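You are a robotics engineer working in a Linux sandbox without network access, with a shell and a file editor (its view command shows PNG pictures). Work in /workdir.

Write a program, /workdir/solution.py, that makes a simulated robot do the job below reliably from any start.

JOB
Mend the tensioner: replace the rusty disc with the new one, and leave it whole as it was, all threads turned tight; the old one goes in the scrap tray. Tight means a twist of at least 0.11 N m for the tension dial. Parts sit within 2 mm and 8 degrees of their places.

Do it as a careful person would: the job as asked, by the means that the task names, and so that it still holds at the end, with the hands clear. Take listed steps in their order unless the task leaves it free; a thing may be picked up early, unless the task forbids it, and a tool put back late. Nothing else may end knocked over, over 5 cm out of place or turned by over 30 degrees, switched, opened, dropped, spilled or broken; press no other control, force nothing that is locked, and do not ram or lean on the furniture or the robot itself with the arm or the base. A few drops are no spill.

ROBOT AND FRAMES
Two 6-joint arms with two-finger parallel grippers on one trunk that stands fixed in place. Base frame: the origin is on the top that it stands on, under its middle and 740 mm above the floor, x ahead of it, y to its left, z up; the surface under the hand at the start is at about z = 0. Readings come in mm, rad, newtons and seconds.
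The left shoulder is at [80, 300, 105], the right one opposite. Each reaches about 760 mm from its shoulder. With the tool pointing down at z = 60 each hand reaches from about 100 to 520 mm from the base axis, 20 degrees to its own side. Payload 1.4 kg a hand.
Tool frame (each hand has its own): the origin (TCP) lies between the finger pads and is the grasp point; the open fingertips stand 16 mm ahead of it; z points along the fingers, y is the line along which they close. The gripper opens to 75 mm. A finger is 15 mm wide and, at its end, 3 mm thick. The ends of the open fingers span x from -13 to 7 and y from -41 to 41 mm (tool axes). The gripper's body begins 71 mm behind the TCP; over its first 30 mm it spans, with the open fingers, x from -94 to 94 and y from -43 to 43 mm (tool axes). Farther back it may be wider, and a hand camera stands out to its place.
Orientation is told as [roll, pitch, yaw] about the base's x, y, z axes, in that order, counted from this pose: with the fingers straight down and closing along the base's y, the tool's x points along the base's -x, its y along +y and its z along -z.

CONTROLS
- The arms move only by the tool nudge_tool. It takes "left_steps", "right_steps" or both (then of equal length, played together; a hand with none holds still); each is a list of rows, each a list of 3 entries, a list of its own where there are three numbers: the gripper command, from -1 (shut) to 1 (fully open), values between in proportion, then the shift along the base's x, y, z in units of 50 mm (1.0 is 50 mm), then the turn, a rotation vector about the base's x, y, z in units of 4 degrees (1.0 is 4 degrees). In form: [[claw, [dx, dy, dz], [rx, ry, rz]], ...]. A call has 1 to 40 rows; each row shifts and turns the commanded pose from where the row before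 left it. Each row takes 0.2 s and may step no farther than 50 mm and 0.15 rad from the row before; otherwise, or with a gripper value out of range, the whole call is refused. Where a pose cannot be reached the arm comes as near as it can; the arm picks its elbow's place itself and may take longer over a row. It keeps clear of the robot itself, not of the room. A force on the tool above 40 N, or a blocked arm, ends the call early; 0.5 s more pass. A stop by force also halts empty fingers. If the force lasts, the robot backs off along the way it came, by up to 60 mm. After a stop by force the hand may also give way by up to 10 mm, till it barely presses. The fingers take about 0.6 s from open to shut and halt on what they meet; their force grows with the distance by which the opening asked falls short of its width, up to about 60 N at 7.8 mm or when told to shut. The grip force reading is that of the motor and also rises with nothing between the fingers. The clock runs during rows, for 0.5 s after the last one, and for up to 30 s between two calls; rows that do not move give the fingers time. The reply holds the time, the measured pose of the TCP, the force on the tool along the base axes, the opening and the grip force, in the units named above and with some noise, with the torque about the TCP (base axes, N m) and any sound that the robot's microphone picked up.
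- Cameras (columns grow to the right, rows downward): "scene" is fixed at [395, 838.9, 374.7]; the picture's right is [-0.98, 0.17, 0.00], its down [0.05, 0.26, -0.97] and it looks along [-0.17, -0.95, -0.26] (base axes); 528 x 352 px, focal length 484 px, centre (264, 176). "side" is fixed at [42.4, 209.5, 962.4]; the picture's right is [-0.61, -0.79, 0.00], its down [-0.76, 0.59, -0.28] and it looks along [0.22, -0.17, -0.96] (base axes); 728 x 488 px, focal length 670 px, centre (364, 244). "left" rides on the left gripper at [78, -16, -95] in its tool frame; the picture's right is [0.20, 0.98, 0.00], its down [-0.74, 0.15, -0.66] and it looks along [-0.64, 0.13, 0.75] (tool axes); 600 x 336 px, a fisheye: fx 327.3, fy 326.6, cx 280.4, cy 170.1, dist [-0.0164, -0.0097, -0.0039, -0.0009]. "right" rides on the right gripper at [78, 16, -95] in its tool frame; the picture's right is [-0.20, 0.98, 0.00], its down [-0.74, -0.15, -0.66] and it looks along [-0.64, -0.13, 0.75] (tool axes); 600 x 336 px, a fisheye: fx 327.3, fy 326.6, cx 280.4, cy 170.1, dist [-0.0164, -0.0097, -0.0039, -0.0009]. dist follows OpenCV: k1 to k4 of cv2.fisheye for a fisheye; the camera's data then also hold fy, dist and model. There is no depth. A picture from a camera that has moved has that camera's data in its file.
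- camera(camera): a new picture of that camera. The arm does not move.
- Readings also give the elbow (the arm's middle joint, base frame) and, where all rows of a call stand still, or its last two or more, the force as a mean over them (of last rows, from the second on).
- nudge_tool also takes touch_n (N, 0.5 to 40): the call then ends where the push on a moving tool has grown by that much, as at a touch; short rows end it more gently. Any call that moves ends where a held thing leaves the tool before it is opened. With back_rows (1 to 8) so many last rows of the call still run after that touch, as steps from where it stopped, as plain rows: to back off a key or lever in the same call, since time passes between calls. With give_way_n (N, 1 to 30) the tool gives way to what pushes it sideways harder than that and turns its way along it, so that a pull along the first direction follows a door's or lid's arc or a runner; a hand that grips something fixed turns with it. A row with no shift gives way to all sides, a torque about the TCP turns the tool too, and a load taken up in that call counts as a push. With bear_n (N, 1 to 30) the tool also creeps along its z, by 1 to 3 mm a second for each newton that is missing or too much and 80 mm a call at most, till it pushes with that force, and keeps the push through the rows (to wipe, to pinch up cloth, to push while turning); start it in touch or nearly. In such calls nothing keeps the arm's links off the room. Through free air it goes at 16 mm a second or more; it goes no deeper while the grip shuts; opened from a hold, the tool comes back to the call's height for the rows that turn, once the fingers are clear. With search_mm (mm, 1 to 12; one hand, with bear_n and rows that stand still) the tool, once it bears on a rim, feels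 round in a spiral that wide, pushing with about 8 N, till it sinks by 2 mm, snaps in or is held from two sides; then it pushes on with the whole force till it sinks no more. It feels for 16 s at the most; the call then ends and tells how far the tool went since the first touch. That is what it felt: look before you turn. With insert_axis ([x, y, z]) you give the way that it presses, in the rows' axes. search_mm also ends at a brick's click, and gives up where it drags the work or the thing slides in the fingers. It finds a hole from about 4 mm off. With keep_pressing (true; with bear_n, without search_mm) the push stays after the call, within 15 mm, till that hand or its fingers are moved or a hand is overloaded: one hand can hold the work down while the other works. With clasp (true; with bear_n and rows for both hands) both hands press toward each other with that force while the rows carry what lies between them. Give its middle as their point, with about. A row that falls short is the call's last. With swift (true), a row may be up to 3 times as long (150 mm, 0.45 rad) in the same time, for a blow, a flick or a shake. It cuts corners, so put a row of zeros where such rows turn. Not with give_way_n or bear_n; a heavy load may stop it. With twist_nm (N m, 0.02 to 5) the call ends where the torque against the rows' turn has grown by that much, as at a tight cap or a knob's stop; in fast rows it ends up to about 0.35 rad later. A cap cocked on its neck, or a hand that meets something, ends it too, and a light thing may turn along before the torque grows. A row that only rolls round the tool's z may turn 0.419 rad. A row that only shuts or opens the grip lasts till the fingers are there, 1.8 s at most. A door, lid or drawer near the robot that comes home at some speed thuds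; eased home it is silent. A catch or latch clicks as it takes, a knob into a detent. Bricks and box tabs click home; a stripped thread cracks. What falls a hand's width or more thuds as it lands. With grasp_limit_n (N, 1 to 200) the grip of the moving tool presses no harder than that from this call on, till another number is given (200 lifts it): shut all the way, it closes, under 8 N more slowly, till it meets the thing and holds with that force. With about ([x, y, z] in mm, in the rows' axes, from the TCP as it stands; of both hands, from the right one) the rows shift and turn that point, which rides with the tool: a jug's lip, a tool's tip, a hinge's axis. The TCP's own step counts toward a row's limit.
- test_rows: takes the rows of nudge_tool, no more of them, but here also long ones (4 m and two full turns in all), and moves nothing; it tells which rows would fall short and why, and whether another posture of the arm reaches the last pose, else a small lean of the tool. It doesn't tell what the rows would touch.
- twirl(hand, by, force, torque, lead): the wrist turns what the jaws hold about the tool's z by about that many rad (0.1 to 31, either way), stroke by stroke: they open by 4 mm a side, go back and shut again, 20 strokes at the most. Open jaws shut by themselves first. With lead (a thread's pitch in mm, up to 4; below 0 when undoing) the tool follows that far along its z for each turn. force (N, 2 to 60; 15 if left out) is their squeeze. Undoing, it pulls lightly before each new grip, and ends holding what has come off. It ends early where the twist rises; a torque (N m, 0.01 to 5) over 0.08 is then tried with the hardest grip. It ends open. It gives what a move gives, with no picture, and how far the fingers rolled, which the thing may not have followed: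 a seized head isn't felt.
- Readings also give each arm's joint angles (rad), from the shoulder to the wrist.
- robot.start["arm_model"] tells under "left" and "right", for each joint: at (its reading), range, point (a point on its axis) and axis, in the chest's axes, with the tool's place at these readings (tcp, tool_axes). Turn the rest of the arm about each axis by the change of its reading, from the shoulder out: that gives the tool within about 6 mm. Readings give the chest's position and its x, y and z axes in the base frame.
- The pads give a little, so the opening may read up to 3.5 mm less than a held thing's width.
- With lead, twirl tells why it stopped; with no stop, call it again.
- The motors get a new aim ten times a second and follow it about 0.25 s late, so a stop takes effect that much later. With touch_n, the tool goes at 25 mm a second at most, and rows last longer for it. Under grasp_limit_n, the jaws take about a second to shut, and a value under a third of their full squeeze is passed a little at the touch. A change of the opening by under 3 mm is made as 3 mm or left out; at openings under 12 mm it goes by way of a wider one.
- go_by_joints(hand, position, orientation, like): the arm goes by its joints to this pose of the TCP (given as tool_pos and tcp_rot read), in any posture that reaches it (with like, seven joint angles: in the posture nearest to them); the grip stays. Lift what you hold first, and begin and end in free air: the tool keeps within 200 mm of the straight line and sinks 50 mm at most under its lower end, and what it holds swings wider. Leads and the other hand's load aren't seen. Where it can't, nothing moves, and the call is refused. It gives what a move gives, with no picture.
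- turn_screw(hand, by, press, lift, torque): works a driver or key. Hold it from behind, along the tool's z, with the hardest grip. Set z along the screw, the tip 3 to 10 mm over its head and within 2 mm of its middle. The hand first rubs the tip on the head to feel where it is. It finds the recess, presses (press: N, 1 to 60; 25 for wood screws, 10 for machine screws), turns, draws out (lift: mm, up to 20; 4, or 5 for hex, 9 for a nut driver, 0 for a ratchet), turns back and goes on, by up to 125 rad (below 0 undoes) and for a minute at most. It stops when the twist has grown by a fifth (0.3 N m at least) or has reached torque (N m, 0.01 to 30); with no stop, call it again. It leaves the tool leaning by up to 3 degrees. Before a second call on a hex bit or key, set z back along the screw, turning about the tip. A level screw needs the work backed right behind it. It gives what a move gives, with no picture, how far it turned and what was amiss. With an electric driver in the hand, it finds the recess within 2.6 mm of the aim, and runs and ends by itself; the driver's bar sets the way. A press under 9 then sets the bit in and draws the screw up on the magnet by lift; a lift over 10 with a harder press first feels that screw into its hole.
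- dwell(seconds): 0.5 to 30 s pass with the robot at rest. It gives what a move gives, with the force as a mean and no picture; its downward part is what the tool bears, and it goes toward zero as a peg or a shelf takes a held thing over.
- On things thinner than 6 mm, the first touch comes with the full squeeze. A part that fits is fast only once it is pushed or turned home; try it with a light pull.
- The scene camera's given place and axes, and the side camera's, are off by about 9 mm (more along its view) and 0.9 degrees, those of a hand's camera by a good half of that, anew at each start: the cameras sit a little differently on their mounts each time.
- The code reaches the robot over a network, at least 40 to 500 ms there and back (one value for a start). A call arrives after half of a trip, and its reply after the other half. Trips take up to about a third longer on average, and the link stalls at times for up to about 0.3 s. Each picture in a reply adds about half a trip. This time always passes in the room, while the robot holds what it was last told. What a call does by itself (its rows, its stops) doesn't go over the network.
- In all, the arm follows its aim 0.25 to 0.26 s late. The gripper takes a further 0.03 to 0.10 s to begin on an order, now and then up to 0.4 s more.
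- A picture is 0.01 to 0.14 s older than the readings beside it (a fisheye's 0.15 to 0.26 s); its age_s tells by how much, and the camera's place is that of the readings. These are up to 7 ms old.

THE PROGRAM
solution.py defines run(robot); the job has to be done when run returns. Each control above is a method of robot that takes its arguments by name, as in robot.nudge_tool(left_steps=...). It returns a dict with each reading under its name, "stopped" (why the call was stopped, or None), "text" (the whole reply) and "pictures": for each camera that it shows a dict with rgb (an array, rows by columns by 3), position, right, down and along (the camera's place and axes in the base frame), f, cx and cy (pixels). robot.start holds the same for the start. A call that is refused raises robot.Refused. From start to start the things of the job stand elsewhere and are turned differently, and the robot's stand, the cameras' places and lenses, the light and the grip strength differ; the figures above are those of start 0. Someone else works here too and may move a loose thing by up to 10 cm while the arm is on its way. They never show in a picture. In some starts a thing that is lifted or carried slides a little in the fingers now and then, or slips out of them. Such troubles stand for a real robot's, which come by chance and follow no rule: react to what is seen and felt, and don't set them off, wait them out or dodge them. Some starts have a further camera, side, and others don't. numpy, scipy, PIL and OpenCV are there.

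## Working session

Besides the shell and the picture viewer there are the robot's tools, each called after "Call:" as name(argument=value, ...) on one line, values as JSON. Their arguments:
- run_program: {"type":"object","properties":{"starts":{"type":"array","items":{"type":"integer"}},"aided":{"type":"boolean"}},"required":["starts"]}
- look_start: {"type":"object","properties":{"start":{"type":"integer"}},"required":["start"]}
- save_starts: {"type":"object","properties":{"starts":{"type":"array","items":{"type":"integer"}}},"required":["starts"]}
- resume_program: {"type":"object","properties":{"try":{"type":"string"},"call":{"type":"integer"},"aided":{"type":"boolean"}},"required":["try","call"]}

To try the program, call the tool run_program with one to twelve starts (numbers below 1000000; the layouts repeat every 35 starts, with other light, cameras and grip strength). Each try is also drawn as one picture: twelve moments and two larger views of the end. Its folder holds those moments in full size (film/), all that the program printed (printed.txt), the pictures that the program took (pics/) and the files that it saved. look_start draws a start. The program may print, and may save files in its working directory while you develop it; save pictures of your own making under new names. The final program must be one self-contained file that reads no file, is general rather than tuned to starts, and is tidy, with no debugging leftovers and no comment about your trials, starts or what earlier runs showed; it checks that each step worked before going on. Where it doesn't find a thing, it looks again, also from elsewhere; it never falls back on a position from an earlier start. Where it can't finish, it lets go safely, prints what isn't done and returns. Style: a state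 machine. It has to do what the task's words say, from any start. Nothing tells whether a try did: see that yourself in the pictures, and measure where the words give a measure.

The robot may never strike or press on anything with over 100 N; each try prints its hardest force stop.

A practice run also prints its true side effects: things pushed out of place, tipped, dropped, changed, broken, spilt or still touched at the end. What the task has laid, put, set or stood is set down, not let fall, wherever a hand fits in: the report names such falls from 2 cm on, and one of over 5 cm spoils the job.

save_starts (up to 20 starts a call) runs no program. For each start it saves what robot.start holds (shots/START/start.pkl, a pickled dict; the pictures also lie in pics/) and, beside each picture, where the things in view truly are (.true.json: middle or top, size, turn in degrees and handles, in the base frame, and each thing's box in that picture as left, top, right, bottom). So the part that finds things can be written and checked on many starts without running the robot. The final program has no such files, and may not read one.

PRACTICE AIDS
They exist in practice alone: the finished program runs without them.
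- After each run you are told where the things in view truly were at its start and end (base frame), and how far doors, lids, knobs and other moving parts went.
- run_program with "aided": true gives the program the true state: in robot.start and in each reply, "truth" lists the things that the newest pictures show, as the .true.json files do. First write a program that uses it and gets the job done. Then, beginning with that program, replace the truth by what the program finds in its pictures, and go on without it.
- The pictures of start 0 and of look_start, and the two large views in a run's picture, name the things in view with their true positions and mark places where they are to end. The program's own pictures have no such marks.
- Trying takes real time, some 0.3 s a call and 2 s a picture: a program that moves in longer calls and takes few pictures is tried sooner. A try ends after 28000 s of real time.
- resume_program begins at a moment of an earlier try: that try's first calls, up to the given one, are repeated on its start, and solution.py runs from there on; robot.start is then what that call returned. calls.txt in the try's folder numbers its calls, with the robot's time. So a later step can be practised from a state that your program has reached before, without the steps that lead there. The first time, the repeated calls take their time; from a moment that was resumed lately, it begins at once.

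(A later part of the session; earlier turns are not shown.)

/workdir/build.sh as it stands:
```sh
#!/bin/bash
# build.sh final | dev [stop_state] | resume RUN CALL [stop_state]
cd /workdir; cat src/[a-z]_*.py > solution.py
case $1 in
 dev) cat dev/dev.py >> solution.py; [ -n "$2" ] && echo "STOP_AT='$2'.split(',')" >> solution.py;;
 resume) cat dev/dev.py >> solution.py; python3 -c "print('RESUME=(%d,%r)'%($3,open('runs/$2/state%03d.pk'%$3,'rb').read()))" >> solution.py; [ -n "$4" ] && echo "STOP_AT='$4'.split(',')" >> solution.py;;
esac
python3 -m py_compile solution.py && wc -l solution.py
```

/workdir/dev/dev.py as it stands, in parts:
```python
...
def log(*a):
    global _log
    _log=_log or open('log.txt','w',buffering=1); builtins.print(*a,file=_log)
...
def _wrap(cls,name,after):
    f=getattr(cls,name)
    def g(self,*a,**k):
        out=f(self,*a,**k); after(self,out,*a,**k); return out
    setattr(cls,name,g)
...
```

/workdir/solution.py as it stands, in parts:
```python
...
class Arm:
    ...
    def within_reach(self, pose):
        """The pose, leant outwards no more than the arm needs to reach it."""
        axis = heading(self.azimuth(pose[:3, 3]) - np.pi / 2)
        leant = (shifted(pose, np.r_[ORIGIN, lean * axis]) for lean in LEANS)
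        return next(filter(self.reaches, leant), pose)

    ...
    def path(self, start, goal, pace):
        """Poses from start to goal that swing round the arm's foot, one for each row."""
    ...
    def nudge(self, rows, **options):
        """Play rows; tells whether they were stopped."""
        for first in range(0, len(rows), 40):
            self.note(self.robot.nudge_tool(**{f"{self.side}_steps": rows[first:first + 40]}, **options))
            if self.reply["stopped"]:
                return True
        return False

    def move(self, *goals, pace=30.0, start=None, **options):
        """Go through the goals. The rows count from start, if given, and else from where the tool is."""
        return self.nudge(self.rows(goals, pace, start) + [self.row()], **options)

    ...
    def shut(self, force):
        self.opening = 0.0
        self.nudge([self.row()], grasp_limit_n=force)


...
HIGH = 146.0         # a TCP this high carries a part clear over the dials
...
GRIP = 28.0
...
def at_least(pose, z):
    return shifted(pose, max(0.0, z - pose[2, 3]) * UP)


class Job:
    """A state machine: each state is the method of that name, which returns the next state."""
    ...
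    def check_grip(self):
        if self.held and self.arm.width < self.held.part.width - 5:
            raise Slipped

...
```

```bash
cd /workdir && sed -n 1,400p src/e_job.py
```

```text
# ---------------------------------------------------------------- the job

HIGH = 146.0         # a TCP this high carries a part clear over the dials
OVER_POST = 140.0
LOW = 70.0
HOVER = 45.0
BOARD = 90.0         # the instruction board stands at least so far behind the posts, and leans back
BOARD_SLOPE = 0.48
SWINGS = np.arange(-4, 5) * 0.35
ROLL = 1.4           # the hand turns the dial from this far on one side to as far on the other
TIP = 0.6            # the hand leans this far either way to tip a part up
PITCH = 1.0
GRIP = 28.0
TOUCH = 3.0
SNUG_NM = 0.1
TIGHT_NM = 0.28

# point: the middle of the part's underside in the tool's axes; lean: of the hand while the part is upright.
Held = namedtuple("Held", "part point lean")


class State(Enum):
    SURVEY = auto()
    CALIBRATE = auto()
    CHOOSE = auto()
    UNSCREW = auto()
    TAKE_OFF = auto()
    SHAKE_OFF = auto()
    PARK = auto()
    SCRAP = auto()
    SEARCH = auto()
    PICK = auto()
    PUT_ON = auto()
    SCREW_ON = auto()
    TIGHTEN = auto()
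    RECOVER = auto()
    INSPECT = auto()
    TIP_UP = auto()
    LET_GO = auto()
    RETREAT = auto()
    DONE = auto()


class Stuck(Exception):
    """The job cannot go on."""


class Slipped(Exception):
    """The part has left the fingers."""


def hand_points(width):
    """Points on the outside of the fingers, the gripper's body and the wrist, in the tool's axes."""
    fingers = finger_bodies(width)
    return np.vstack(fingers + [(body[:3] + body[3:]) / 2 for body in fingers]
                     + [grid((94, 23.5), (43, 21.5), (0, 1)) - 71 * UP,
                        [[-130, 0, -200], [-45, 50, -200], [-45, -50, -200]]])


def grip_pose(part, place, yaw, lean):
    """The tool's pose for taking a part whose underside is at place."""
    return tool_down(place + (part.clear + FINGER_FRONT * abs(np.sin(lean))) * UP, yaw, lean, (0.5, 0, FINGER_TIP))


def crowding(gaps):
    return (np.maximum(16 - gaps, 0) ** 2).sum()


def at_least(pose, z):
    return shifted(pose, max(0.0, z - pose[2, 3]) * UP)


class Job:
    """A state machine: each state is the method of that name, which returns the next state."""

    def __init__(self, robot):
        self.robot = robot
        self.arms = [Arm(robot, side) for side in ("left", "right")]
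        self.arm = None
        self.tensioner = None
        self.colour = None          # of the dial on the post that is mended
        self.post = None
        self.lean = 0.0             # with which the hand works at the post
        self.stack = []             # the parts on that post, from the bottom up
        self.mended = []            # and those that are to be there in the end
        self.old = None             # the rusty disc
        self.places = {}            # of the loose parts, by name
        self.fallen = set()         # names of those that may not stand upright
        self.levels = []            # points where the table was felt
        self.rest = None            # outlines, as last seen
        self.tray = None
        self.wanted = None
        self.held = None
        self.scrapped = False
        self.tight = False

    def run(self):
        state, visits = State.SURVEY, Counter()
        while state is not State.DONE:
            visits[state] += 1
            try:
                if visits[state] > (60 if state in (State.CHOOSE, State.TAKE_OFF, State.SHAKE_OFF) else 24):
                    raise Stuck("too many attempts")
                state = getattr(self, state.name.lower())()
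            except Slipped:
                state = State.RETREAT if state is State.LET_GO else State.RECOVER
            except (Stuck, self.robot.Refused) as trouble:
                print(f"Stopped in {state.name}: {trouble}")
                state = {State.LET_GO: State.RETREAT, State.RETREAT: State.DONE}.get(state, State.LET_GO)
        self.report()

    def report(self):
        undone = [text for text, done in (
            ("the rusty disc is not in the scrap tray", self.scrapped),
            ("the stack is not built up with the new disc", self.mended and self.stack == self.mended),
            ("the dial has not been turned tight", self.tight)) if not done]
        print("Not done: " + "; ".join(undone) + "." if undone else "The tensioner is mended.")

    # ---- seeing

    def tops(self):
        tops = dict.fromkeys(POSTS, DIAL_TOP)
        if self.colour:
            tops[self.colour] = self.stack[-1].seat + self.stack[-1].height
        return tops

    def held_pose(self):
        return self.arm.pose @ inv(tool_down(ORIGIN, 0, self.held.lean, self.held.point))

    def look(self, at_tensioner=False):
        """A picture. One of the tensioner corrects the hand's pose; a held part is measured in the fingers."""
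        picture = self.arm.picture()
        fingers = picture.hidden
        if self.held:
            body = drum(ORIGIN, self.held.part.radius, 0, self.held.part.height)
            picture.hidden = fingers | picture.cover([carry(inv(picture.pose) @ self.held_pose(), body)], 5)
        if at_tensioner:
            for rough in (False, True):
                fit = fit_tensioner(picture, inv(picture.pose) @ self.tensioner, self.tops(), rough)
                if fit.hits > 60 and fit.share > 0.65:
                    picture.pose = self.tensioner @ inv(fit.pose)
                    self.arm.correct(picture.pose)
                    break
        if self.held:
            fit = fit_part(picture, self.held.part, self.held_pose(), [2, 2, 0.15, 0.03, 0.03], hidden=fingers)
            if fit.share > 0.5:
                x, y, _ = carry(inv(self.arm.pose), fit.pose[:3, 3])
                self.held = self.held._replace(point=np.array([x, y if fit.hits > 15 else 0.0, self.held.point[2]]))
        return picture

    def dial_rise(self):
        """How far the dial stands above its seat, or None where it is not seen on the post."""
        dial = self.mended[-1]
        fit = fit_part(self.look(at_tensioner=True), dial, upright(at_height(self.post, dial.seat + THREAD / 2)),
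                       [0.3, 0.3, 3, 0.02, 0.02], grid((0, 1), (0, 1), (5, 0.5)))
        return fit.pose[2, 3] - dial.seat if fit.share > 0.6 else None

    def note_furniture(self, picture):
        """Remember the fullest views of the rest and of the tray."""
        for name, outline in (("rest", find_rest(picture)), ("tray", find_tray(picture))):
            known = getattr(self, name)
            if outline is not None and (known is None or cv2.contourArea(outline) > cv2.contourArea(known)):
                setattr(self, name, outline)

    def on_table(self, point, above=0.0):
        """The point, at the height at which the table was felt nearby."""
        weights = [1 / (apart(level, point) + 5) ** 3 for level in self.levels]
        felt = np.average([level[2] for level in self.levels], weights=weights) if weights else 0.0
        return at_height(point, felt + above)

    def others(self, part):
        return [place for name, place in self.places.items() if name != part.name] + list(
            carry(self.tensioner, list(POSTS.values())))

    # ---- moving

    def room(self, pose, width, part=None, board=BOARD):
        """How far the hand, at this pose, stays from each thing but the part and from the board behind."""
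        things = [(carry(self.tensioner, post), 16, DIAL_TOP) for post in POSTS.values()]
        things += [(carry(self.tensioner, [x, 0, 0]), 48, 25) for x in (-62, -20, 20, 62)]
        things += [(place, 16, place[2] + 16) for name, place in self.places.items() if not part or name != part.name]
        things += [(middle_of(outline, 0), radius, 20) for outline, radius in ((self.rest, 25), (self.tray, 70))
                   if outline is not None]
        points = carry(pose, hand_points(width))
        gaps = [np.maximum(apart(points, middle) - radius, points[:, 2] - top).min() for middle, radius, top in things]
        return np.array(gaps + [(board + BOARD_SLOPE * points[:, 2] - self.behind(points)).min()])

    def behind(self, points):
        """How far points lie behind the tensioner's posts."""
        return carry(inv(self.tensioner), points)[..., 1]

    def routes(self, goal):
        """Ways to the goal: a low one, a high one, and high ones that bend towards the arm's foot."""
        arm = self.arm
        for height in (LOW, HIGH):
            first, last = (arm.within_reach(at_least(pose, height)) for pose in (arm.pose, goal))
            yield [first, last]
        way = arm.path(first, last, 10)
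        middle = way[len(way) // 2]
        for inwards in (45, 90):
            yield [first, arm.within_reach(shifted(middle, -inwards * heading(arm.azimuth(middle[:3, 3])))), last]

    def travel(self, goal):
        """Go up, across and down to the goal, by the first route that is clear, or else by the clearest."""
        arm, choices = self.arm, []
        for route in self.routes(goal):
            way = [pose for leg in zip(route, route[1:]) for pose in arm.path(*leg, 20)]
            choices.append((sum(crowding(self.room(pose, arm.opening)) for pose in way), route))
            if choices[-1][0] < 4:
                break
        stopped = arm.move(*min(choices[1:] or choices, key=lambda choice: choice[0])[1], goal)
        self.check_grip()
        if stopped:
            raise Stuck(arm.reply["stopped"])

    def rise(self, by, **options):
        stopped = self.arm.move(shifted(self.arm.pose, by * UP), **{"pace": 10, **options})
        self.check_grip()
        return stopped

    def withdraw(self, arm, inward):
        """Draw a hand up and straight back; only then swing it, to look this far inwards from straight ahead."""
        azimuths = arm.azimuth(arm.pose[:3, 3]), -np.sign(arm.foot[1]) * inward
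        folded = [tool_down(arm.foot + 130 * heading(azimuth) + 220 * UP, azimuth, 0.3) for azimuth in azimuths]
        arm.opening = FULL_OPEN
        arm.move(*map(arm.within_reach, [at_least(arm.pose, 165), *folded]))

    def stance(self, pose_for, place, width, part=None, leans=LEANS, swings=SWINGS):
        """The yaw and lean with which the hand best works at a place; pose_for(yaw, lean) is its pose there."""
        arm, choices = self.arm, []
        for swing in swings:
            yaw = arm.azimuth(place) + swing
            for lean in leans:
                pose = pose_for(yaw, lean)
                if arm.reaches(pose) and arm.reaches(shifted(pose, HOVER * UP)):
                    room = self.room(pose, width, part, max(BOARD, self.behind(place) + 45))
                    choices.append((crowding(room) + 10 * swing ** 2 + 200 * lean, yaw, lean, pose))
                    break
        for _, yaw, lean, pose in sorted(choices, key=lambda choice: choice[0]):
            if arm.accepts(arm.within_reach(at_least(pose, HIGH)), shifted(pose, HOVER * UP), pose):
                return yaw, lean
        return None

    def view_of(self, point, swing, z=150.0, lean=0.0):
        """A pose at height z whose camera sees the point above the fingertips, or None."""
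        arm = self.arm
        for lean in LEANS[LEANS >= lean]:
            pose = tool_down(z * UP, arm.azimuth(point) + swing, lean)
            eye, ray = carry(pose, arm.mount[:3, 3]), pose[:3, :3] @ [-0.42, 0, 0.91]
            pose = shifted(pose, at_height(point - eye - ray * (point[2] - eye[2]) / ray[2], 0))
            if arm.reaches(pose):
                clear = self.room(pose, FULL_OPEN).min() > 12 and self.behind(pose[:3, 3]) < 80
                return pose if clear and arm.accepts(arm.within_reach(at_least(pose, HIGH)), pose) else None
        return None

    def views(self, first):
        """Pictures that cover the table, each with the point that it is aimed at: first that one, then the nearest."""
        arm = self.arm
        unseen = at_height(first, 0) + grid((600, 30), (600, 30), (0, 1))
        radius = apart(unseen, arm.foot)
        unseen = unseen[(radius > 70) & (radius < 520) & (unseen[:, 0] > arm.foot[0] - 30)
                        & (self.behind(unseen) < 150)]
        while len(unseen):
            point = unseen[np.argmin(apart(unseen, first))]
            poses = (self.view_of(point + aside * heading(arm.azimuth(point)), swing * np.sign(arm.foot[1]))
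                     for aside, swing in ((0, 0), (0, 0.7), (0, -0.7), (60, 1.2), (60, -1.2), (100, 1.4), (100, -1.4)))
            pose = next((pose for pose in poses if pose is not None), None)
            if pose is not None:
                self.travel(pose)
                picture = self.look()
                yield picture, point
                bodies = [carry(inv(picture.pose) @ self.tensioner, body) for body in tensioner_bodies(self.tops())]
                picture.hidden = picture.hidden | picture.cover(bodies, 2)
                whole = picture.shows(unseen[:, None] + grid((25, 25), (25, 25), (0, 1))).all(1)
                unseen = unseen[~whole | (apart(unseen, point) > 150)]
            unseen = unseen[apart(unseen, point) > 45]

    # ---- holding

    def check_grip(self):
        if self.held and self.arm.width < self.held.part.width - 5:
            raise Slipped

    def holding(self, place, yaw, lean=None):
        """The tool's pose that brings the held part's underside to a place."""
        return tool_down(place, yaw, self.held.lean if lean is None else lean, self.held.point)

    def take_hold(self, part, place, lean):
        """Shut the fingers on the part that stands at place; tells whether they have it."""
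        self.arm.shut(GRIP)
        if part.width - 4 < self.arm.width < part.width + 2:
            self.held = Held(part, carry(inv(self.arm.pose), place) * [1, 0, 1], lean)
        return self.held is not None

    def open_and_rise(self, z):
        """Open the fingers a little and draw the hand up to this height."""
        self.held = None
        self.arm.open(max(self.arm.width, 14) + 14)
        self.rise(max(0.0, z - self.arm.pose[2, 3]))

    def set_down(self, place, yaw, lean=None):
        """Lower the held part till it stands, let go and draw back; where it stood is returned."""
        arm = self.arm
        arm.move(self.holding(place + 12 * UP, yaw, lean), pace=12)
        for _ in range(3):
            self.check_grip()
            arm.move(self.holding(place - 12 * UP, yaw, lean), pace=2, touch_n=TOUCH)
            self.check_grip()
            stands = carry(arm.pose, self.held.point)
            if stands[2] < place[2] + 5:
                break
        self.open_and_rise(arm.pose[2, 3] + HOVER - 10)
        return stands

    # ---- states: finding the work

    def overviews(self):
        """Pictures of the table: from the fixed cameras, and then also from each hand as it swings round."""
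        fixed = [name for name in ("side", "scene") if name in self.robot.start["pictures"]]
        for name in fixed:
            yield Picture(self.robot.camera(camera=name)["pictures"][name])
        for arm in self.arms:
            for inward in (0.55, 0.25, 0.85, 1.15, 0.4, 0.7, 1.0, 0.0, -0.3):
                self.withdraw(arm, inward)
                picture = arm.picture()
                arm.measure_mount(picture)
                yield picture
                yield Picture(self.robot.camera(camera="scene")["pictures"]["scene"])

    def survey(self):
        """Look for the tensioner, and give the job to the nearer hand."""
        for arm in self.arms:
            arm.forget()
        for picture in self.overviews():
            fit = max(find_tensioner(picture), key=lambda fit: fit.hits, default=None)
            if fit and fit.hits > 110 and fit.share > 0.6:
                pose = picture.pose @ fit.pose
                self.tensioner = upright(at_height(carry(pose, 50 * UP), 0), bearing(pose[:3, 0]))
                self.arm = min(self.arms, key=lambda arm: apart(arm.foot, pose[:3, 3]))
                self.arm.move(self.arm.within_reach(at_least(self.arm.pose, 165)))
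                return State.CALIBRATE
        raise Stuck("the tensioner is not in sight")

    def calibrate(self):
        """View the tensioner from several sides, to learn the arm's errors and which disc is rusty."""
        arm, middle = self.arm, carry(self.tensioner, 20 * UP)
        rust = {(colour, index): [] for colour in POSTS for index in FLANGES}
        for view in (None, (0, 165, 0.3), (-0.9, 150, 0.4), (0.9, 150, 0.4), (0.5, 155, 0), (-0.5, 155, 0)):
            if view:
                pose = self.view_of(middle, *view)
                if pose is None:
                    continue
                self.travel(pose)
            picture = arm.picture()
            arm.measure_mount(picture)
            fits = find_tensioner(picture) + [
                fit_tensioner(picture, inv(picture.pose) @ self.tensioner, self.tops(), rough=True)]
            fit = max(fits, key=lambda fit: fit.hits)
            if fit.hits > 100 and fit.share > 0.65:
                picture.pose = self.tensioner @ inv(fit.pose)
                arm.calibrate(picture.pose)
                self.note_furniture(picture)
                for colour, index in rust:
                    rust[colour, index] += rust_on(picture, carry(self.tensioner, POSTS[colour] + FLANGES[index] * UP))
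        if len(arm.sightings) < 3 or not arm.mount_shifts:
            return State.SURVEY
        rust = {disc: np.median(values or [0]) for disc, values in rust.items()}
        self.colour, index = max(rust, key=rust.get)
        self.post = carry(self.tensioner, POSTS[self.colour])
        self.stack = stack_of(self.colour)
        self.mended = list(self.stack)
        self.old = self.stack[index] = rusty(self.stack[index])
        self.mended[index] = self.mended[index]._replace(name="new disc")
        above = at_height(self.post, POST_TOP + 28)
        self.lean = next((lean for lean in LEANS if arm.reaches(tool_down(above, arm.azimuth(above), lean))), None)
        if self.lean is None:
            raise Stuck("the tensioner is out of reach")
        return State.CHOOSE

    def choose(self):
        """The next step, from where the parts are."""
        if self.old in self.stack:
            return State.UNSCREW if len(self.stack) == len(self.mended) else State.TAKE_OFF
        if self.scrapped and self.stack == self.mended:
            return State.SCREW_ON
        self.wanted = self.mended[len(self.stack)] if self.scrapped else self.old
        return State.PICK if self.wanted.name in self.places else State.SEARCH

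    # ---- states: taking apart

    def reach_down(self, part, rise=0.0):
        """Bring the open fingers round a part on the post."""
        arm = self.arm
        goal = grip_pose(part, at_height(self.post, part.seat + rise), arm.azimuth(self.post), self.lean)
        arm.opening = part.width + 16
        self.travel(arm.within_reach(at_least(goal, OVER_POST)))
        self.look(at_tensioner=True)
        arm.move(at_least(goal, OVER_POST - 4), shifted(goal, 5 * UP), pace=10)
        for _ in range(5):
            self.look(at_tensioner=True)
```

```bash
cd /workdir && sed -n 400,760p src/e_job.py
```

```text
            self.look(at_tensioner=True)
            miss = gap(goal, arm.pose)
            if norm(miss[:2]) < 1.2 and abs(miss[2]) < 0.8:
                break
            arm.move(goal, pace=3, touch_n=2 * TOUCH)

    def at_dial(self, roll, rise):
        dial = self.mended[-1]
        return grip_pose(dial, at_height(self.post, dial.seat + rise + 1), self.arm.azimuth(self.post) + roll,
                         self.lean)

    def unscrew(self):
        """Turn the dial back stroke by stroke till a light pull brings it off."""
        arm, dial = self.arm, self.stack[-1]
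        self.reach_down(dial, 1)
        for stroke in range(20):
            before, after = (min(THREAD, turns * PITCH * ROLL / np.pi) for turns in (stroke, stroke + 1))
            arm.move(self.at_dial(-ROLL, before))
            if not self.take_hold(dial, at_height(self.post, dial.seat + before), self.lean):
                self.open_and_rise(OVER_POST)
                return State.UNSCREW
            arm.move(self.at_dial(ROLL, after), start=self.at_dial(-ROLL, before))
            z = arm.pose[2, 3]
            if not self.rise(11, pace=2.5, touch_n=TOUCH) and arm.pose[2, 3] > z + 6:
                self.stack.pop()
                self.travel(self.holding(at_height(self.post, POST_TOP + 10), arm.azimuth(self.post)))
                self.look(at_tensioner=True)
                return State.PARK
            self.held = None
            arm.open(dial.width + 16)
        raise Stuck("the dial does not come off")

    def take_off(self):
        """Lift the top part off the post, and see on the way that the next one stays behind."""
        arm, part, below = self.arm, self.stack[-1], self.stack[-2]
        self.reach_down(part)
        if not self.take_hold(part, at_height(self.post, part.seat), self.lean):
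            if arm.width < POST_WIDTH + 2:
                self.stack.pop()
            self.open_and_rise(OVER_POST)
            return State.CHOOSE
        self.stack.pop()
        self.look(at_tensioner=True)
        self.slide_to(min(part.seat + 28, POST_TOP - 4))
        if is_missing(self.look(at_tensioner=True), below, at_height(self.post, below.seat)):
            return State.SHAKE_OFF
        self.slide_to(POST_TOP + 8)
        return State.SCRAP if part == self.old else State.PARK

    def slide_to(self, z):
        """Bring the underside of the held part along the post to this height."""
        self.arm.move(self.holding(at_height(self.post, z), self.arm.azimuth(self.post)), pace=7)
        self.check_grip()

    def shake_off(self):
        """The next part clings to the held one: let both spin back onto their seats, which parts them."""
        arm, part = self.arm, self.held.part
        self.slide_to(part.seat + 12)
        self.stack.append(part)
        self.held = None
        roll = np.r_[ORIGIN, 0.14 * UP]
        rows = [arm.row(-roll)] * 3 + [arm.row(roll)] * 2
        arm.opening = part.width + 16
        arm.nudge(rows + [arm.row(roll)] * 3 + [arm.row(-roll)] * 2)
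        return State.TAKE_OFF

    def parking_spots(self):
        """Places for a part, away from all that is known to be there: the roomy and the near ones first."""
        arm = self.arm
        spots = self.post + grid((420, 12), (420, 12), (0, 1))
        local, radius = carry(inv(self.tensioner), spots), apart(spots, arm.foot)
        margins = [radius - 175, (360 - radius) / 3, (20 - local[:, 1]) / 4, (spots[:, 0] - arm.foot[0] - 60) / 4,
                   apart(spots, ORIGIN) - 190]
        margins += [apart(local, post) - 122 for post in POSTS.values()]
        margins += [apart(spots, place) - 58 for place in self.places.values()]
        margins += [[-45 - depth_in(outline, spot) for spot in spots]
                    for outline in (self.rest, self.tray) if outline is not None]
        lack = np.maximum(-np.min(margins, 0), 0)
        spots = spots[np.argsort(apart(spots, self.post) + 25 * lack + 1e4 * (lack > 14))[:(lack <= 14).sum()]]
        while len(spots):
            yield self.on_table(spots[0])
            spots = spots[apart(spots, spots[0]) > 35]

    def park(self):
        """Stand the held part on a bare spot of the table."""
        part = self.held.part
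        for spot in self.parking_spots():
            stance = self.stance(lambda yaw, lean: self.holding(spot, yaw), spot, part.width + 14,
                                 leans=[self.held.lean])
            if stance is None:
                continue
            self.travel(self.holding(spot + 70 * UP, stance[0]))
            if is_bare(self.look(), spot, 30):
                stands = self.set_down(spot, stance[0])
                self.levels.append(stands)
                seen = find_part(self.look(), [part], stands, 10)
                self.places[part.name], self.wanted = stands, part
                return State.CHOOSE if seen else State.SEARCH
        raise Stuck(f"there is no room for the {part.name}")

    def scrap(self):
        """Lay the rusty disc in the middle of the tray."""
        for picture, _ in self.views(self.post if self.tray is None else middle_of(self.tray, 0)):
            tray = find_tray(picture)
            if tray is not None:
                break
        else:
            raise Stuck("the scrap tray is not in sight")
        known, self.tray = self.tray, tray
        spot = self.on_table(middle_of(tray, 0), TRAY_FLOOR)
        if known is None or apart(spot, middle_of(known, 0)) > 15:
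            return State.SCRAP
        stance = self.stance(lambda yaw, lean: self.holding(spot, yaw, lean), spot, self.old.width + 14)
        if stance is None:
            raise Stuck("the scrap tray is out of reach")
        self.travel(self.holding(spot + 60 * UP, *stance))
        if is_outside_tray(self.look(), spot):
            return State.SCRAP
        stands = self.set_down(spot, *stance)
        picture = self.look()
        self.scrapped = not is_missing(picture, self.old, stands) and not is_outside_tray(picture, stands)
        self.places[self.old.name], self.wanted = stands, self.old
        return State.CHOOSE if self.scrapped else State.SEARCH

    # ---- states: putting together

    def surfaces(self, picture, point):
        """The middles and half widths of the level areas on which a part may be in a picture aimed at a point."""
        rest = find_rest(picture)
        if rest is not None:
            yield self.on_table(middle_of(rest, 0), REST_TOP), 22
        for x in (-50, 0, 50) if self.fallen else ():
            yield carry(self.tensioner, [x, 0, PLATE_TOP]), 26
        yield self.on_table(point), 150

    def search(self):
        """Look over the table for the wanted part, beginning where it was last; a new part lies on the rest."""
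        part = self.wanted
        shapes = postures(part) if part.name in self.fallen else [part]
        first = self.places.get(part.name, self.post if self.rest is None else middle_of(self.rest, 0))
        self.arm.opening = FULL_OPEN
        for picture, point in self.views(first):
            self.note_furniture(picture)
            for middle, reach in self.surfaces(picture, point):
                found = find_part(picture, shapes, middle, reach, self.others(part))
                if found:
                    self.places[part.name] = found.place
                    self.scrapped |= part == self.old and self.tray is not None and depth_in(self.tray, found.place) > 15
                    return State.INSPECT if part.name in self.fallen else State.CHOOSE
            if part.name not in self.places and self.rest is not None and apart(middle_of(self.rest, 0), first) > 15:
                return State.SEARCH
        raise Stuck(f"the {part.name} is not in sight")

    def feel_level(self, beyond):
        """Go towards a pose till the fingertips touch; the height at which they did is returned."""
        self.arm.move(beyond, pace=2, touch_n=TOUCH)
        self.rise(-4, pace=2)
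        return carry(self.arm.pose, np.vstack(finger_bodies(self.arm.width)))[:, 2].min()

    def stance_at(self, part, swings=SWINGS):
        """The stance for taking up a loose part: if it can be, one with which the hand also reaches the post."""
        place = self.places[part.name]
        for leans in (LEANS[LEANS >= self.lean], [0.0], [-0.3], [-0.5]):
            stance = self.stance(lambda yaw, lean: grip_pose(part, place, yaw, lean), place, 2 * part.radius + 20,
                                 part, leans, swings)
            if stance is not None:
                return stance
        raise Stuck(f"the {part.name} is out of reach")

    def take_up(self, part, yaw, lean):
        """Take a loose part up from where it is; tells whether the hand has it."""
        arm, place = self.arm, self.places[part.name]
        arm.opening = 2 * part.radius + 20
        self.travel(shifted(grip_pose(part, place, yaw, lean), HOVER * UP))
        found = find_part(self.look(), [part], place, 25, self.others(part))
        if not found:
            return False
        goal = grip_pose(part, found.place, yaw, lean)
        arm.move(shifted(goal, 25 * UP), shifted(goal, 6 * UP), pace=10)
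        place = at_height(found.place, max(self.feel_level(shifted(goal, -(part.clear + 10) * UP)), place[2] - 5))
        for _ in range(5):
            arm.move(grip_pose(part, place, yaw, lean), pace=3)
            place = self.places[part.name] = follow_part(self.look(), part, place, found.yaw)
            miss = gap(grip_pose(part, place, yaw, lean), arm.pose)
            if norm(miss[:2]) < 1.3 and abs(miss[2]) < 0.8:
                break
        if not self.take_hold(part, place, lean):
            self.open_and_rise(place[2] + LOW)
            return False
        del self.places[part.name]
        self.look()
        self.rise(20)
        return True

    def pick(self):
        """Take the wanted part up; one that the hand cannot hold upright at the post is first stood elsewhere."""
        if not self.take_up(self.wanted, *self.stance_at(self.wanted)):
            return State.SEARCH
        if self.wanted == self.old:
            return State.SCRAP
        return State.PUT_ON if self.held.lean >= self.lean else State.PARK

    def line_up(self):
        """Bring the hole of the held part just over the post's tip, coming from above."""
        for above in (6, 4.5, 3.5, 3, 2.5, 2.5, 2.5):
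            self.look(at_tensioner=True)
            miss = carry(self.arm.pose, self.held.point) - at_height(self.post, POST_TOP)
            if norm(miss[:2]) < 0.55 and 0 < miss[2] < 7:
                return
            self.arm.move(self.holding(at_height(self.post, POST_TOP + above), self.arm.azimuth(self.post)), pace=6)
            self.check_grip()

    def take_as_on_tip(self, z):
        """The part, thought to be at z, stands on the post's tip: it has slid along the camera's line of sight."""
        sight = self.held.point - self.arm.mount[:3, 3]
        self.held = self.held._replace(point=self.held.point + sight * np.clip(z - POST_TOP, -2, 8) / sight[2])

    def put_on(self):
        """Thread the held part onto the post and lower it to its seat."""
        arm, part = self.arm, self.held.part
        yaw, is_dial = arm.azimuth(self.post), part == self.mended[-1]
        seat = part.seat + is_dial * THREAD
        self.travel(arm.within_reach(self.holding(at_height(self.post, POST_TOP + 14), yaw)))
        self.line_up()
        for attempt in range(8):
            arm.move(self.holding(at_height(self.post, seat - 7), yaw), pace=2, touch_n=TOUCH + attempt // 2 * 2)
            self.check_grip()
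            self.look(at_tensioner=True)
            z = carry(arm.pose, self.held.point)[2]
            if z < min(seat + 2.5 + attempt, POST_TOP - 3):
                break
            if z > POST_TOP - 3:
                self.take_as_on_tip(z)
                self.rise(5)
                self.line_up()
        else:
            self.slide_to(POST_TOP + 10)
            return State.PARK
        if is_dial:
            arm.move(self.at_dial(-ROLL, THREAD - 2), start=self.at_dial(0, THREAD))
        self.stack.append(part)
        self.open_and_rise(OVER_POST)
        return State.CHOOSE

    def screw_on(self):
        """Run the dial down its thread with a light grip till it is snug."""
        arm, dial = self.arm, self.mended[-1]
        self.reach_down(dial, THREAD / 2)
        rise = self.dial_rise()
        if rise is None:
            raise Stuck("the dial is not on its post")
        for _ in range(14):
            arm.move(self.at_dial(ROLL, rise))
            arm.shut(GRIP / 2)
            snug = arm.move(self.at_dial(-ROLL, rise - 1.2), start=self.at_dial(ROLL, rise), twist_nm=SNUG_NM)
            arm.open(dial.width + 16)
            rise = max(0.0, rise - PITCH * ROLL / np.pi)
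            if snug:
                break
        arm.move(self.at_dial(0, rise))
        rise = self.dial_rise()
        return State.TIGHTEN if rise is not None and rise < 0.8 else State.SCREW_ON

    def tighten(self):
        """Turn the dial slowly till the twist stops the hand, and once more to see that it holds."""
        arm, dial = self.arm, self.mended[-1]
        arm.move(self.at_dial(0.8, 0))
        arm.shut(1.3 * GRIP)
        stops = 0
        for _ in range(3):
            roll = wrapped(bearing(-arm.pose[:3, 0]) - arm.azimuth(self.post))
            arm.move(self.at_dial(roll - 0.8, -0.1), start=self.at_dial(roll, 0), pace=5, twist_nm=TIGHT_NM)
            stops = stops + 1 if "torque" in (arm.reply["stopped"] or "") else 0
            if stops == 2:
                break
        arm.open(dial.width + 16)
        arm.move(self.at_dial(0, 0))
        rise = self.dial_rise()
        self.tight = stops == 2 and rise is not None and rise < 0.8
        return State.RETREAT if self.tight else State.SCREW_ON

    # ---- states: troubles and the end

    def recover(self):
        """Find out where a part that left the fingers has gone: feel for it on the post, or else search."""
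        part = next(part for part in self.mended + [self.old] if part.name == self.held.part.name)
        lost_at = self.arm.pose[:3, 3]
        self.open_and_rise(OVER_POST)
        if apart(lost_at, self.post) < 30 and part.seat == self.tops()[self.colour]:
            self.reach_down(part)
            there = self.take_hold(part, at_height(self.post, part.seat), self.lean)
            self.open_and_rise(OVER_POST)
            if there:
                self.stack.append(part)
                return State.CHOOSE
        self.places[part.name], self.wanted = self.on_table(lost_at), part
        self.fallen.add(part.name)
        return State.SEARCH

    def inspect(self):
        """Look down on a part that fell from close by, and take it up unless it stands upright."""
        part, place = self.wanted, self.places[self.wanted.name]
        poses = (self.view_of(place, swing, z) for z in (place[2] + 80, 150) for swing in (0, 0.7, -0.7))
        self.travel(next((pose for pose in poses if pose is not None), self.arm.pose))
        found = find_part(self.look(), postures(part), place, 20, self.others(part))
        if not found:
            return State.SEARCH
        self.places[part.name] = found.place
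        if found.part == part:
            self.fallen.remove(part.name)
            return State.CHOOSE
        swings = [wrapped(found.yaw - self.arm.azimuth(place), np.pi)] if found.part.lying else SWINGS
        return State.TIP_UP if self.take_up(found.part, *self.stance_at(found.part, swings)) else State.SEARCH

    def tipping_places(self, part):
        """Spots and yaws at which the hand can lean either way over a part, the roomiest first."""
        arm, choices = self.arm, []
        for spot, swing in product(islice(self.parking_spots(), 15), SWINGS):
            yaw = arm.azimuth(spot) + swing
            poses = [grip_pose(part, spot, yaw, lean) for lean in (self.held.lean, TIP, -TIP)]
            poses = [shifted(pose, z * UP) for pose in poses for z in (HOVER, 0, HOVER)]
            if all(map(arm.reaches, poses)):
                choices.append((sum(crowding(self.room(pose, 2 * part.radius + 20)) for pose in poses), spot, yaw, poses))
        for _, spot, yaw, poses in sorted(choices, key=lambda choice: choice[0]):
            if arm.accepts(*poses):
                yield spot, yaw

    def tip_up(self):
        """A quarter turn for the held part: lay it in the open, take it leaning one way, put it down the other."""
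        part = self.held.part
        for spot, yaw in self.tipping_places(part):
            self.travel(self.holding(spot + 70 * UP, yaw))
            if is_bare(self.look(), spot, 30):
                self.places[part.name] = spot = self.set_down(spot, yaw)
                if self.take_up(part, yaw, TIP):
                    self.arm.move(self.holding(spot + 35 * UP, yaw, -TIP), pace=15)
                    self.places[part.name] = self.on_table(self.set_down(spot + 10 * UP, yaw, -TIP))
                return State.SEARCH
        raise Stuck(f"there is no room to tip the {part.name} up")

    def let_go(self):
        """Stand a held part on the table before giving up."""
        if self.held:
            self.park()
        return State.RETREAT

    def retreat(self):
        if self.arm:
            if not self.held:
                self.arm.open(max(self.arm.width, 48))
            self.rise(max(0.0, OVER_POST - self.arm.pose[2, 3]))
            self.withdraw(self.arm, 0.0)
        return State.DONE


def run(robot):
    Job(robot).run()
```

```bash
cd /workdir && cat dev/dev.py; echo ------; cat exp/drops.py; cat tools/sum.sh tools/lg.sh; ls runs | tail -20
```

```text
# ================= development hooks
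import pickle, builtins, time as _time, os, traceback
np.set_printoptions(precision=2, suppress=True, linewidth=200)
_log=None; _calls=[0]; _job=[None]
def log(*a):
    global _log
    _log=_log or open('log.txt','w',buffering=1); builtins.print(*a,file=_log)
class Spy:
    def __init__(s,r): s.r=r; s.start=r.start; s.Refused=r.Refused; s.truth=None
    def __getattr__(s,k):
        f=getattr(s.r,k)
        def g(**kw):
            _calls[0]+=1; out=f(**kw)
            if k=='camera': s.last_cam=out
            if k=='test_rows' and 'fall short' in out['text']: log('    test_rows:',out['text'][:300].replace('\n',' | '))
            return out
        return g
def _wrap(cls,name,after):
    f=getattr(cls,name)
    def g(self,*a,**k):
        out=f(self,*a,**k); after(self,out,*a,**k); return out
    setattr(cls,name,g)
def _nudged(s,out,rows,**k):
    P=s.pose; r=s.reply
    extra=[f'{q}:{str(v)[:150]}' for q,v in r.items() if 'reach' in q or 'sound' in q or 'heard' in q or 'microphone' in q]
    log(f"  #{_calls[0]} t{r['time']} {s.side[0]} n{len(rows)}",P[:3,3].round(1),'tilt',np.degrees(P[:2,2]).round(1),'F',r[s.side+'_wrist_force'],'Tz',r[s.side+'_wrist_torque'][2],'w',s.width,*[f'{a}={b}' for a,b in k.items()],(r['stopped'] or '')[11:75],*extra)
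_wrap(Arm,'nudge',_nudged)
def _pictured(s,p):
    j=_job[0]; c=s.robot.last_cam
    pickle.dump(dict(pictures=c['pictures'],truth=c.get('truth'),cam=p.pose,mount=s.mount,width=s.width,joints=s.joints,pose=s.pose,W=j.tensioner,state=j._state,
        held=j.held and (j.held.part.name,j.held.point,j.held.lean),places=dict(j.places)),open(f'{_calls[0]:03d}.pkl','wb'))
_wrap(Arm,'picture',_pictured)
_ft=fit_tensioner
def fit_tensioner(p,g,tops,rough=False):
    f=_ft(p,g,tops,rough); _job[0]._ft=f
    if _job[0]._state not in('SURVEY','CALIBRATE') and (rough or f.hits<90): log('    tens',rough,f.hits,round(f.share,2))
    return f
_fp=fit_part; _fps=[]
def fit_part(p,part,guess,sigma,moves=None,hidden=None):
    f=_fp(p,part,guess,sigma,moves,hidden); _job[0]._fp=f; _fps.append(f); return f
def _looked(s,p,at_tensioner=False):
    t=f'    #{_calls[0]} look'
    if at_tensioner: t+=f' tens {s._ft.hits} tcp-post {(s.arm.pose[:3,3]-s.post).round(2)} trim {s.arm.trim[:3].round(1)}{np.degrees(s.arm.trim[3:]).round(1)}'
    if s.held:
        t+=f' held {s._fp.hits}/{s._fp.share:.2f} pt {s.held.point}'
        if at_tensioner: t+=f' rel {carry(s.arm.pose,s.held.point)-s.post}'
    log(t)
_wrap(Job,'look',_looked)
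_fnd=find_part
def find_part(p,part,near,reach,others=()):
    o=_fnd(p,part,near,reach,others); f=getattr(_job[0],'_fp',None); log('    find',part[0].name,len(part),near,reach,'->',o and (o.place,round(np.degrees(o.yaw)),round(o.share,2),'lying' if o.part.lying else o.part.face)); return o
_bare=is_bare
def is_bare(p,s,r):
    o=_bare(p,s,r); log('    bare',s,o); return o
_wrap(Arm,'measure_mount',lambda s,o,p:log('    mount',s.side,len(s.mount_shifts),s.mount_shifts and s.mount_shifts[-1]*[1,1,1,57,57,57]))
_wrap(Arm,'calibrate',lambda s,o,c:log('    calib',np.degrees(s.errors[:6]),s.errors[6:],'trim',s.trim[:3],np.degrees(s.trim[3:])))
_wrap(Job,'stance',lambda s,o,f,place,*a,**k:log('    stance',place,o and np.degrees([wrapped(o[0]-s.arm.azimuth(place)),o[1]]).round()))
_wrap(Job,'set_down',lambda s,o,*a,**k:log('    stands',o))
_wrap(Job,'dial_rise',lambda s,o:log('    rise dial',o and round(o,2),s._fp.hits,round(s._fp.share,2)))
_wrap(Job,'take_as_on_tip',lambda s,o,z:log('    ON TIP',round(z,2),s.held.point))
_wrap(Job,'feel_level',lambda s,o,z:log('    level',round(o,2),'expected',round(s.places[s.wanted.name][2],2)))
_im=is_missing
def is_missing(p,part,place):
    o=_im(p,part,place); f=place+face_of(part,32); f=f[p.shows(f)]; log('    missing',part.name,o,len(f),len(f) and round(p.has_colour(part.colour,f).mean(),2)); return o
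_wrap(Job,'calibrate',lambda s,o:log('    tensioner',s.tensioner[:3,3],np.degrees(bearing(s.tensioner[:3,0])),s.colour,s.old and s.old.seat,'lean',s.lean,'rest',s.rest is not None and cv2.minAreaRect(s.rest),'tray',s.tray is not None and cv2.minAreaRect(s.tray)))
def _freeze(j):
    nm=lambda p:p and p.name
    d={k:v for k,v in vars(j).items() if k not in('robot','arms','arm','_ft','_fp')}
    d.update(stack=[nm(p) for p in j.stack],mended=[nm(p) for p in j.mended],old=j.old and j.old.seat,wanted=nm(j.wanted),held=j.held and (nm(j.held.part),*j.held[1:]))
    d['arms']=[{k:v for k,v in vars(a).items() if k!='robot'} for a in j.arms]; d['arm']=j.arm and j.arms.index(j.arm); return d
DEFAULTS=dict(fallen=set())
def _thaw(d,robot):
    j=Job.__new__(Job); vars(j).update(globals().get('DEFAULTS',{})); vars(j).update(d); j.robot=robot; j.arms=[]
    for v in d['arms']:
        a=Arm.__new__(Arm); vars(a).update(v); a.robot=robot; j.arms.append(a)
    j.arm=None if d['arm'] is None else j.arms[d['arm']]
    if j.colour:
        S=stack_of(j.colour); base=[p for p in S if p.seat==d['old']][0]; j.old=rusty(base)
        P={p.name:p for p in S+[j.old,base._replace(name='new disc')]}
        j.stack=[P[n] for n in d['stack']]; j.mended=[P[n] for n in d['mended']]; j.wanted=P.get(d['wanted']); j.held=d['held'] and Held(P[d['held'][0]],*d['held'][1:])
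    return j
def _state_hook(name):
    f=getattr(Job,name)
    def g(s):
        s._state=name.upper()
        if name!='choose':
            log(f'== {name.upper()} at call {_calls[0]}',s.held.part.name if s.held else s.wanted.name if s.wanted and name in('pick','search') else '')
            pickle.dump(_freeze(s),open(f'state{_calls[0]:03d}.pk','wb'))
            if name in globals().get('STOP_AT',()): return State.DONE
        return f(s)
    setattr(Job,name,g)
for _s in State:
    if _s is not State.DONE: _state_hook(_s.name.lower())
def run(robot):
    robot=Spy(robot); t=_time.process_time()
    if globals().get('RESUME'):
        d=pickle.loads(RESUME[1]); _calls[0]=RESUME[0]; j=_job[0]=_thaw(d,robot); first=State[d['_state']]
        j.survey=lambda:(vars(j).pop('survey'),first)[1]
    else:
        _job[0]=j=Job(robot)
    try: j.run()
    except Exception: log(traceback.format_exc()); raise
    log('cpu',_time.process_time()-t)
    for c in robot.start['pictures']:
        if c in('scene','side') or j.arm and c==j.arm.side:
            o=robot.camera(camera=c); log('END',c,[(t.get('name'),t.get('middle')) for t in o.get('truth') or []])
_ot=is_outside_tray
def is_outside_tray(p,s):
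    o=_ot(p,s); ring=np.vstack([arc("",s,r,24).points for r in (22,30)]); ring=ring[p.shows(ring)]; log('    outside tray',o,len(ring),len(ring) and round(p.has_colour(TRAY_RED,ring).mean(),2)); return o
_routes=Job.routes
def _r(s,g):
    for i,r in enumerate(_routes(s,g)):
        if i>1: log('    route',i)
        yield r
Job.routes=_r
_fol=follow_part
def follow_part(p,part,place,yaw):
    o=_fol(p,part,place,yaw); f=_job[0]._fp; log('    follow',part.name,o-place,f.hits,round(f.share,2)); return o
------
def _truth(s,name):
    t={}
    for c in ('side','scene',s.arm.side):
        for x in s.robot.camera(camera=c).get('truth') or []:
            if x['name']==name and apart(x['centre'],GREEN[0])>3: t=x
    return t
GREEN=[None]
def _exp(s):
    arm=s.arm; rng=np.random.default_rng(1); s.scrapped=True
    g=[x['centre'] for c in('side','scene') for x in s.robot.camera(camera=c).get('truth') or [] if x['name']=='tension dial' and x['centre'][2]>100]; GREEN[0]=np.array(g[0]) if g else np.array([225,128,0.])
    parts=list(s.mended[2:])
    for rnd in range(4):
        for part in list(parts):
            s.wanted=part
            for _ in range(3):
                st=s.pick()
                if st!=State.SEARCH: break
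                try: s.search()
                except Stuck: break
            if not s.held: parts.remove(part); print('lost',part.name); continue
            try:
                spot=next(s.parking_spots()); az=arm.azimuth(spot)
                goal=arm.within_reach(s.holding(spot+rng.uniform(60,125)*UP,az)); a=shifted(goal,-45*heading(az+rng.choice([-1.57,1.57])))
                s.travel(a); rows=arm.rows([goal],25); arm.opening=part.width+10; rows+=arm.rows([shifted(goal,goal[:3,3]-a[:3,3])],25,goal); s.held=None; arm.nudge(rows); how='own'
            except Slipped: s.held=None; how='NATURAL'
            arm.open(75); t=_truth(s,{'upper disc':'disc'}.get(part.name,part.name))
            print(part.name,how,'from z',round(arm.pose[2,3]),t.get('centre'),'tilt',t.get('tilt'),'off',t and round(apart(t['centre'],spot)))
            s.places[part.name]=spot
            if t.get('tilt',0)>20: parts.remove(part); s.places[part.name]=s.on_table(t['centre']); continue
            try: s.search()
            except Stuck: parts.remove(part); print('not found')
    return State.DONE
_first=[1]; _srch=Job.search
def _s(s):
    if _first: _first.pop(); return _exp(s)
    return _srch(s)
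Job.search=_s
#!/bin/bash
# sum.sh RUN... : states and notable events
for r in "$@"; do echo "#### $r"; grep -E "^==|missing.*True|ON TIP|rise |left the|level |tensioner \[|heard|out of reach|Error" /workdir/runs/$r/log.txt | sed -E 's/^== ([A-Z_]+) at call ([0-9]+) ?(.*)/\1@\2(\3)/; s/tension //; s/^ +//; s/ t[0-9.]+ [lr] n.* w / w/; s/\(\)//; s/tensioner \[.*lean/lean/; s/ rest .*//; s/expected /\//; s/rise [a-z ]+ ([-0-9N])/rise \1/' | cut -c1-130 | tr '\n' ' ' | sed -E 's/ +/ /g'; echo; done
#!/bin/bash
# lg.sh RUN FROM TO : compact log between call numbers
awk -v a=$2 -v b=$3 '{ if (match($0,/#[0-9]+/)) c=substr($0,RSTART+1,RLENGTH-1)+0; if (c>=a && c<=b) print }' /workdir/runs/$1/log.txt | sed -E 's/ t[0-9.]+ [lr] / /; s/ Tz [-0-9.]+//; s/row ([0-9]+) \((left|right) hand\): /STOP\1 /; s/the force on the tool changed.*//; s/ trim \[[^]]*\]\[[^]]*\]//; s/ +/ /g; s/\[ /[/g; s/touch_n/tn/; s/grasp_limit_n/gl/' | cut -c1-200
032_start16
032_start18
032_start19
032_start23
032_start29
032_start7
033_start11
034_start47
034_start55
034_start56
034_start57
034_start59
034_start60
034_start61
034_start62
034_start63
034_start65
034_start66
034_start67
035_start19
```

```bash
cd /workdir && cat > exp/drop2.py <<'EOF'

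# practice only: let chosen parts fall in mid-travel
_travel=Job.travel
def _dropping(s,goal):
    key=s.held and (s._state,s.held.part.name)
    if key in DROPS:
        frac=DROPS.pop(key); arm=s.arm
        first,last=(arm.within_reach(at_least(p,HIGH)) for p in (arm.pose,goal))
        way=arm.path(first,last,10); k=min(len(way)-1,int(frac*len(way)))
        arm.move(first); part=s.held.part
        rows=arm.rows([way[k]],25); arm.opening=part.width+10
        rows+=arm.rows([way[min(len(way)-1,k+4)]],25,way[k]); arm.nudge(rows); arm.shut(GRIP)
        log('    DROPPED',key,'at',way[k][:3,3]); s.check_grip()
    return _travel(s,goal)
Job.travel=_dropping
def _told(s,o):
    for c in('side','scene'):
        if c in s.robot.start['pictures']:
            log('    TRUTH',[(x['name'],x.get('centre') or x.get('middle'),x.get('tilt')) for x in s.robot.camera(camera=c).get('truth') or [] if x['name'] not in('leaflet',)]); break
_wrap(Job,'recover',_told); _wrap(Job,'tip_up',_told)
EOF
./build.sh resume 032_start19 193 && cat exp/drop2.py >> solution.py && echo "DROPS={('PUT_ON','release collar'):0.2,('PUT_ON','tension spring'):0.15,('PUT_ON','spring collar'):0.2,('PUT_ON','tension dial'):0.15}" >> solution.py && grep -n "^==" runs/032_start19/log.txt | head -30
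```

```text
1687 solution.py
3:== SURVEY at call 0 
5:== CALIBRATE at call 2 
22:== UNSCREW at call 15 
86:== PARK at call 78 tension dial
98:== TAKE_OFF at call 86 
113:== PARK at call 99 spring collar
125:== TAKE_OFF at call 107 
140:== PARK at call 120 tension spring
152:== TAKE_OFF at call 128 
169:== PARK at call 143 release collar
175:== RECOVER at call 147 release collar
178:== SEARCH at call 149 release collar
183:== TAKE_OFF at call 152 
196:== PARK at call 163 upper disc
208:== TAKE_OFF at call 171 
221:== SCRAP at call 182 rusty disc
236:== SEARCH at call 193 new disc
241:== PICK at call 196 new disc
264:== PUT_ON at call 211 new disc
277:== PICK at call 223 upper disc
304:== PUT_ON at call 242 upper disc
315:== PICK at call 252 release collar
342:== PUT_ON at call 271 release collar
351:== PICK at call 279 tension spring
372:== PUT_ON at call 294 tension spring
385:== PICK at call 306 spring collar
412:== PUT_ON at call 325 spring collar
414:== RECOVER at call 326 spring collar
417:== SEARCH at call 328 spring collar
422:== PICK at call 331 spring collar
```

Call:
resume_program(try="032_start19", call=193, aided=true)

```text
start 19: the program ran to its end; ended at 603 s after 222 calls; force stops 0; side effects: none; picture: runs/036_start19/film.png
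truly, at the start (base frame, mm): 
truly, at the end (base frame, mm): felt washer middle [225.0, 212.0, 44.0], turned -90.0 degrees; new disc middle [225.0, 212.0, 51.0], turned -180.0 degrees; disc middle [225.0, 212.0, 61.0], turned -89.0 degrees; release collar middle [219.0, 394.0, 12.0], turned -54.0 degrees; tension spring middle [201.0, 14.0, 8.0], turned -127.0 degrees; spring collar middle [223.0, 400.0, 4.0], turned -30.0 degrees; felt washer middle [225.0, 128.0, 44.0], turned -90.0 degrees; disc middle [225.0, 128.0, 51.0], turned -90.0 degrees; disc middle [225.0, 128.0, 61.0], turned -90.0 degrees; release collar middle [225.0, 128.0, 70.0], turned -90.0 degrees; tension spring middle [225.0, 128.0, 82.0], turned -90.0 degrees; spring collar middle [225.0, 128.0, 94.0], turned -90.0 degrees; tension dial middle [235.0, 341.0, 8.0], turned 29.0 degrees; tension dial middle [225.0, 128.0, 106.0], turned -90.0 degrees; rusty disc middle [318.0, 94.0, 9.0], turned -141.0 degrees; scrap tray top [319.0, 92.0, 4.0], turned 97.0 degrees
Stopped in INSPECT: the release collar is out of reach
Not done: the stack is not built up with the new disc; the dial has not been turned tight.
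```

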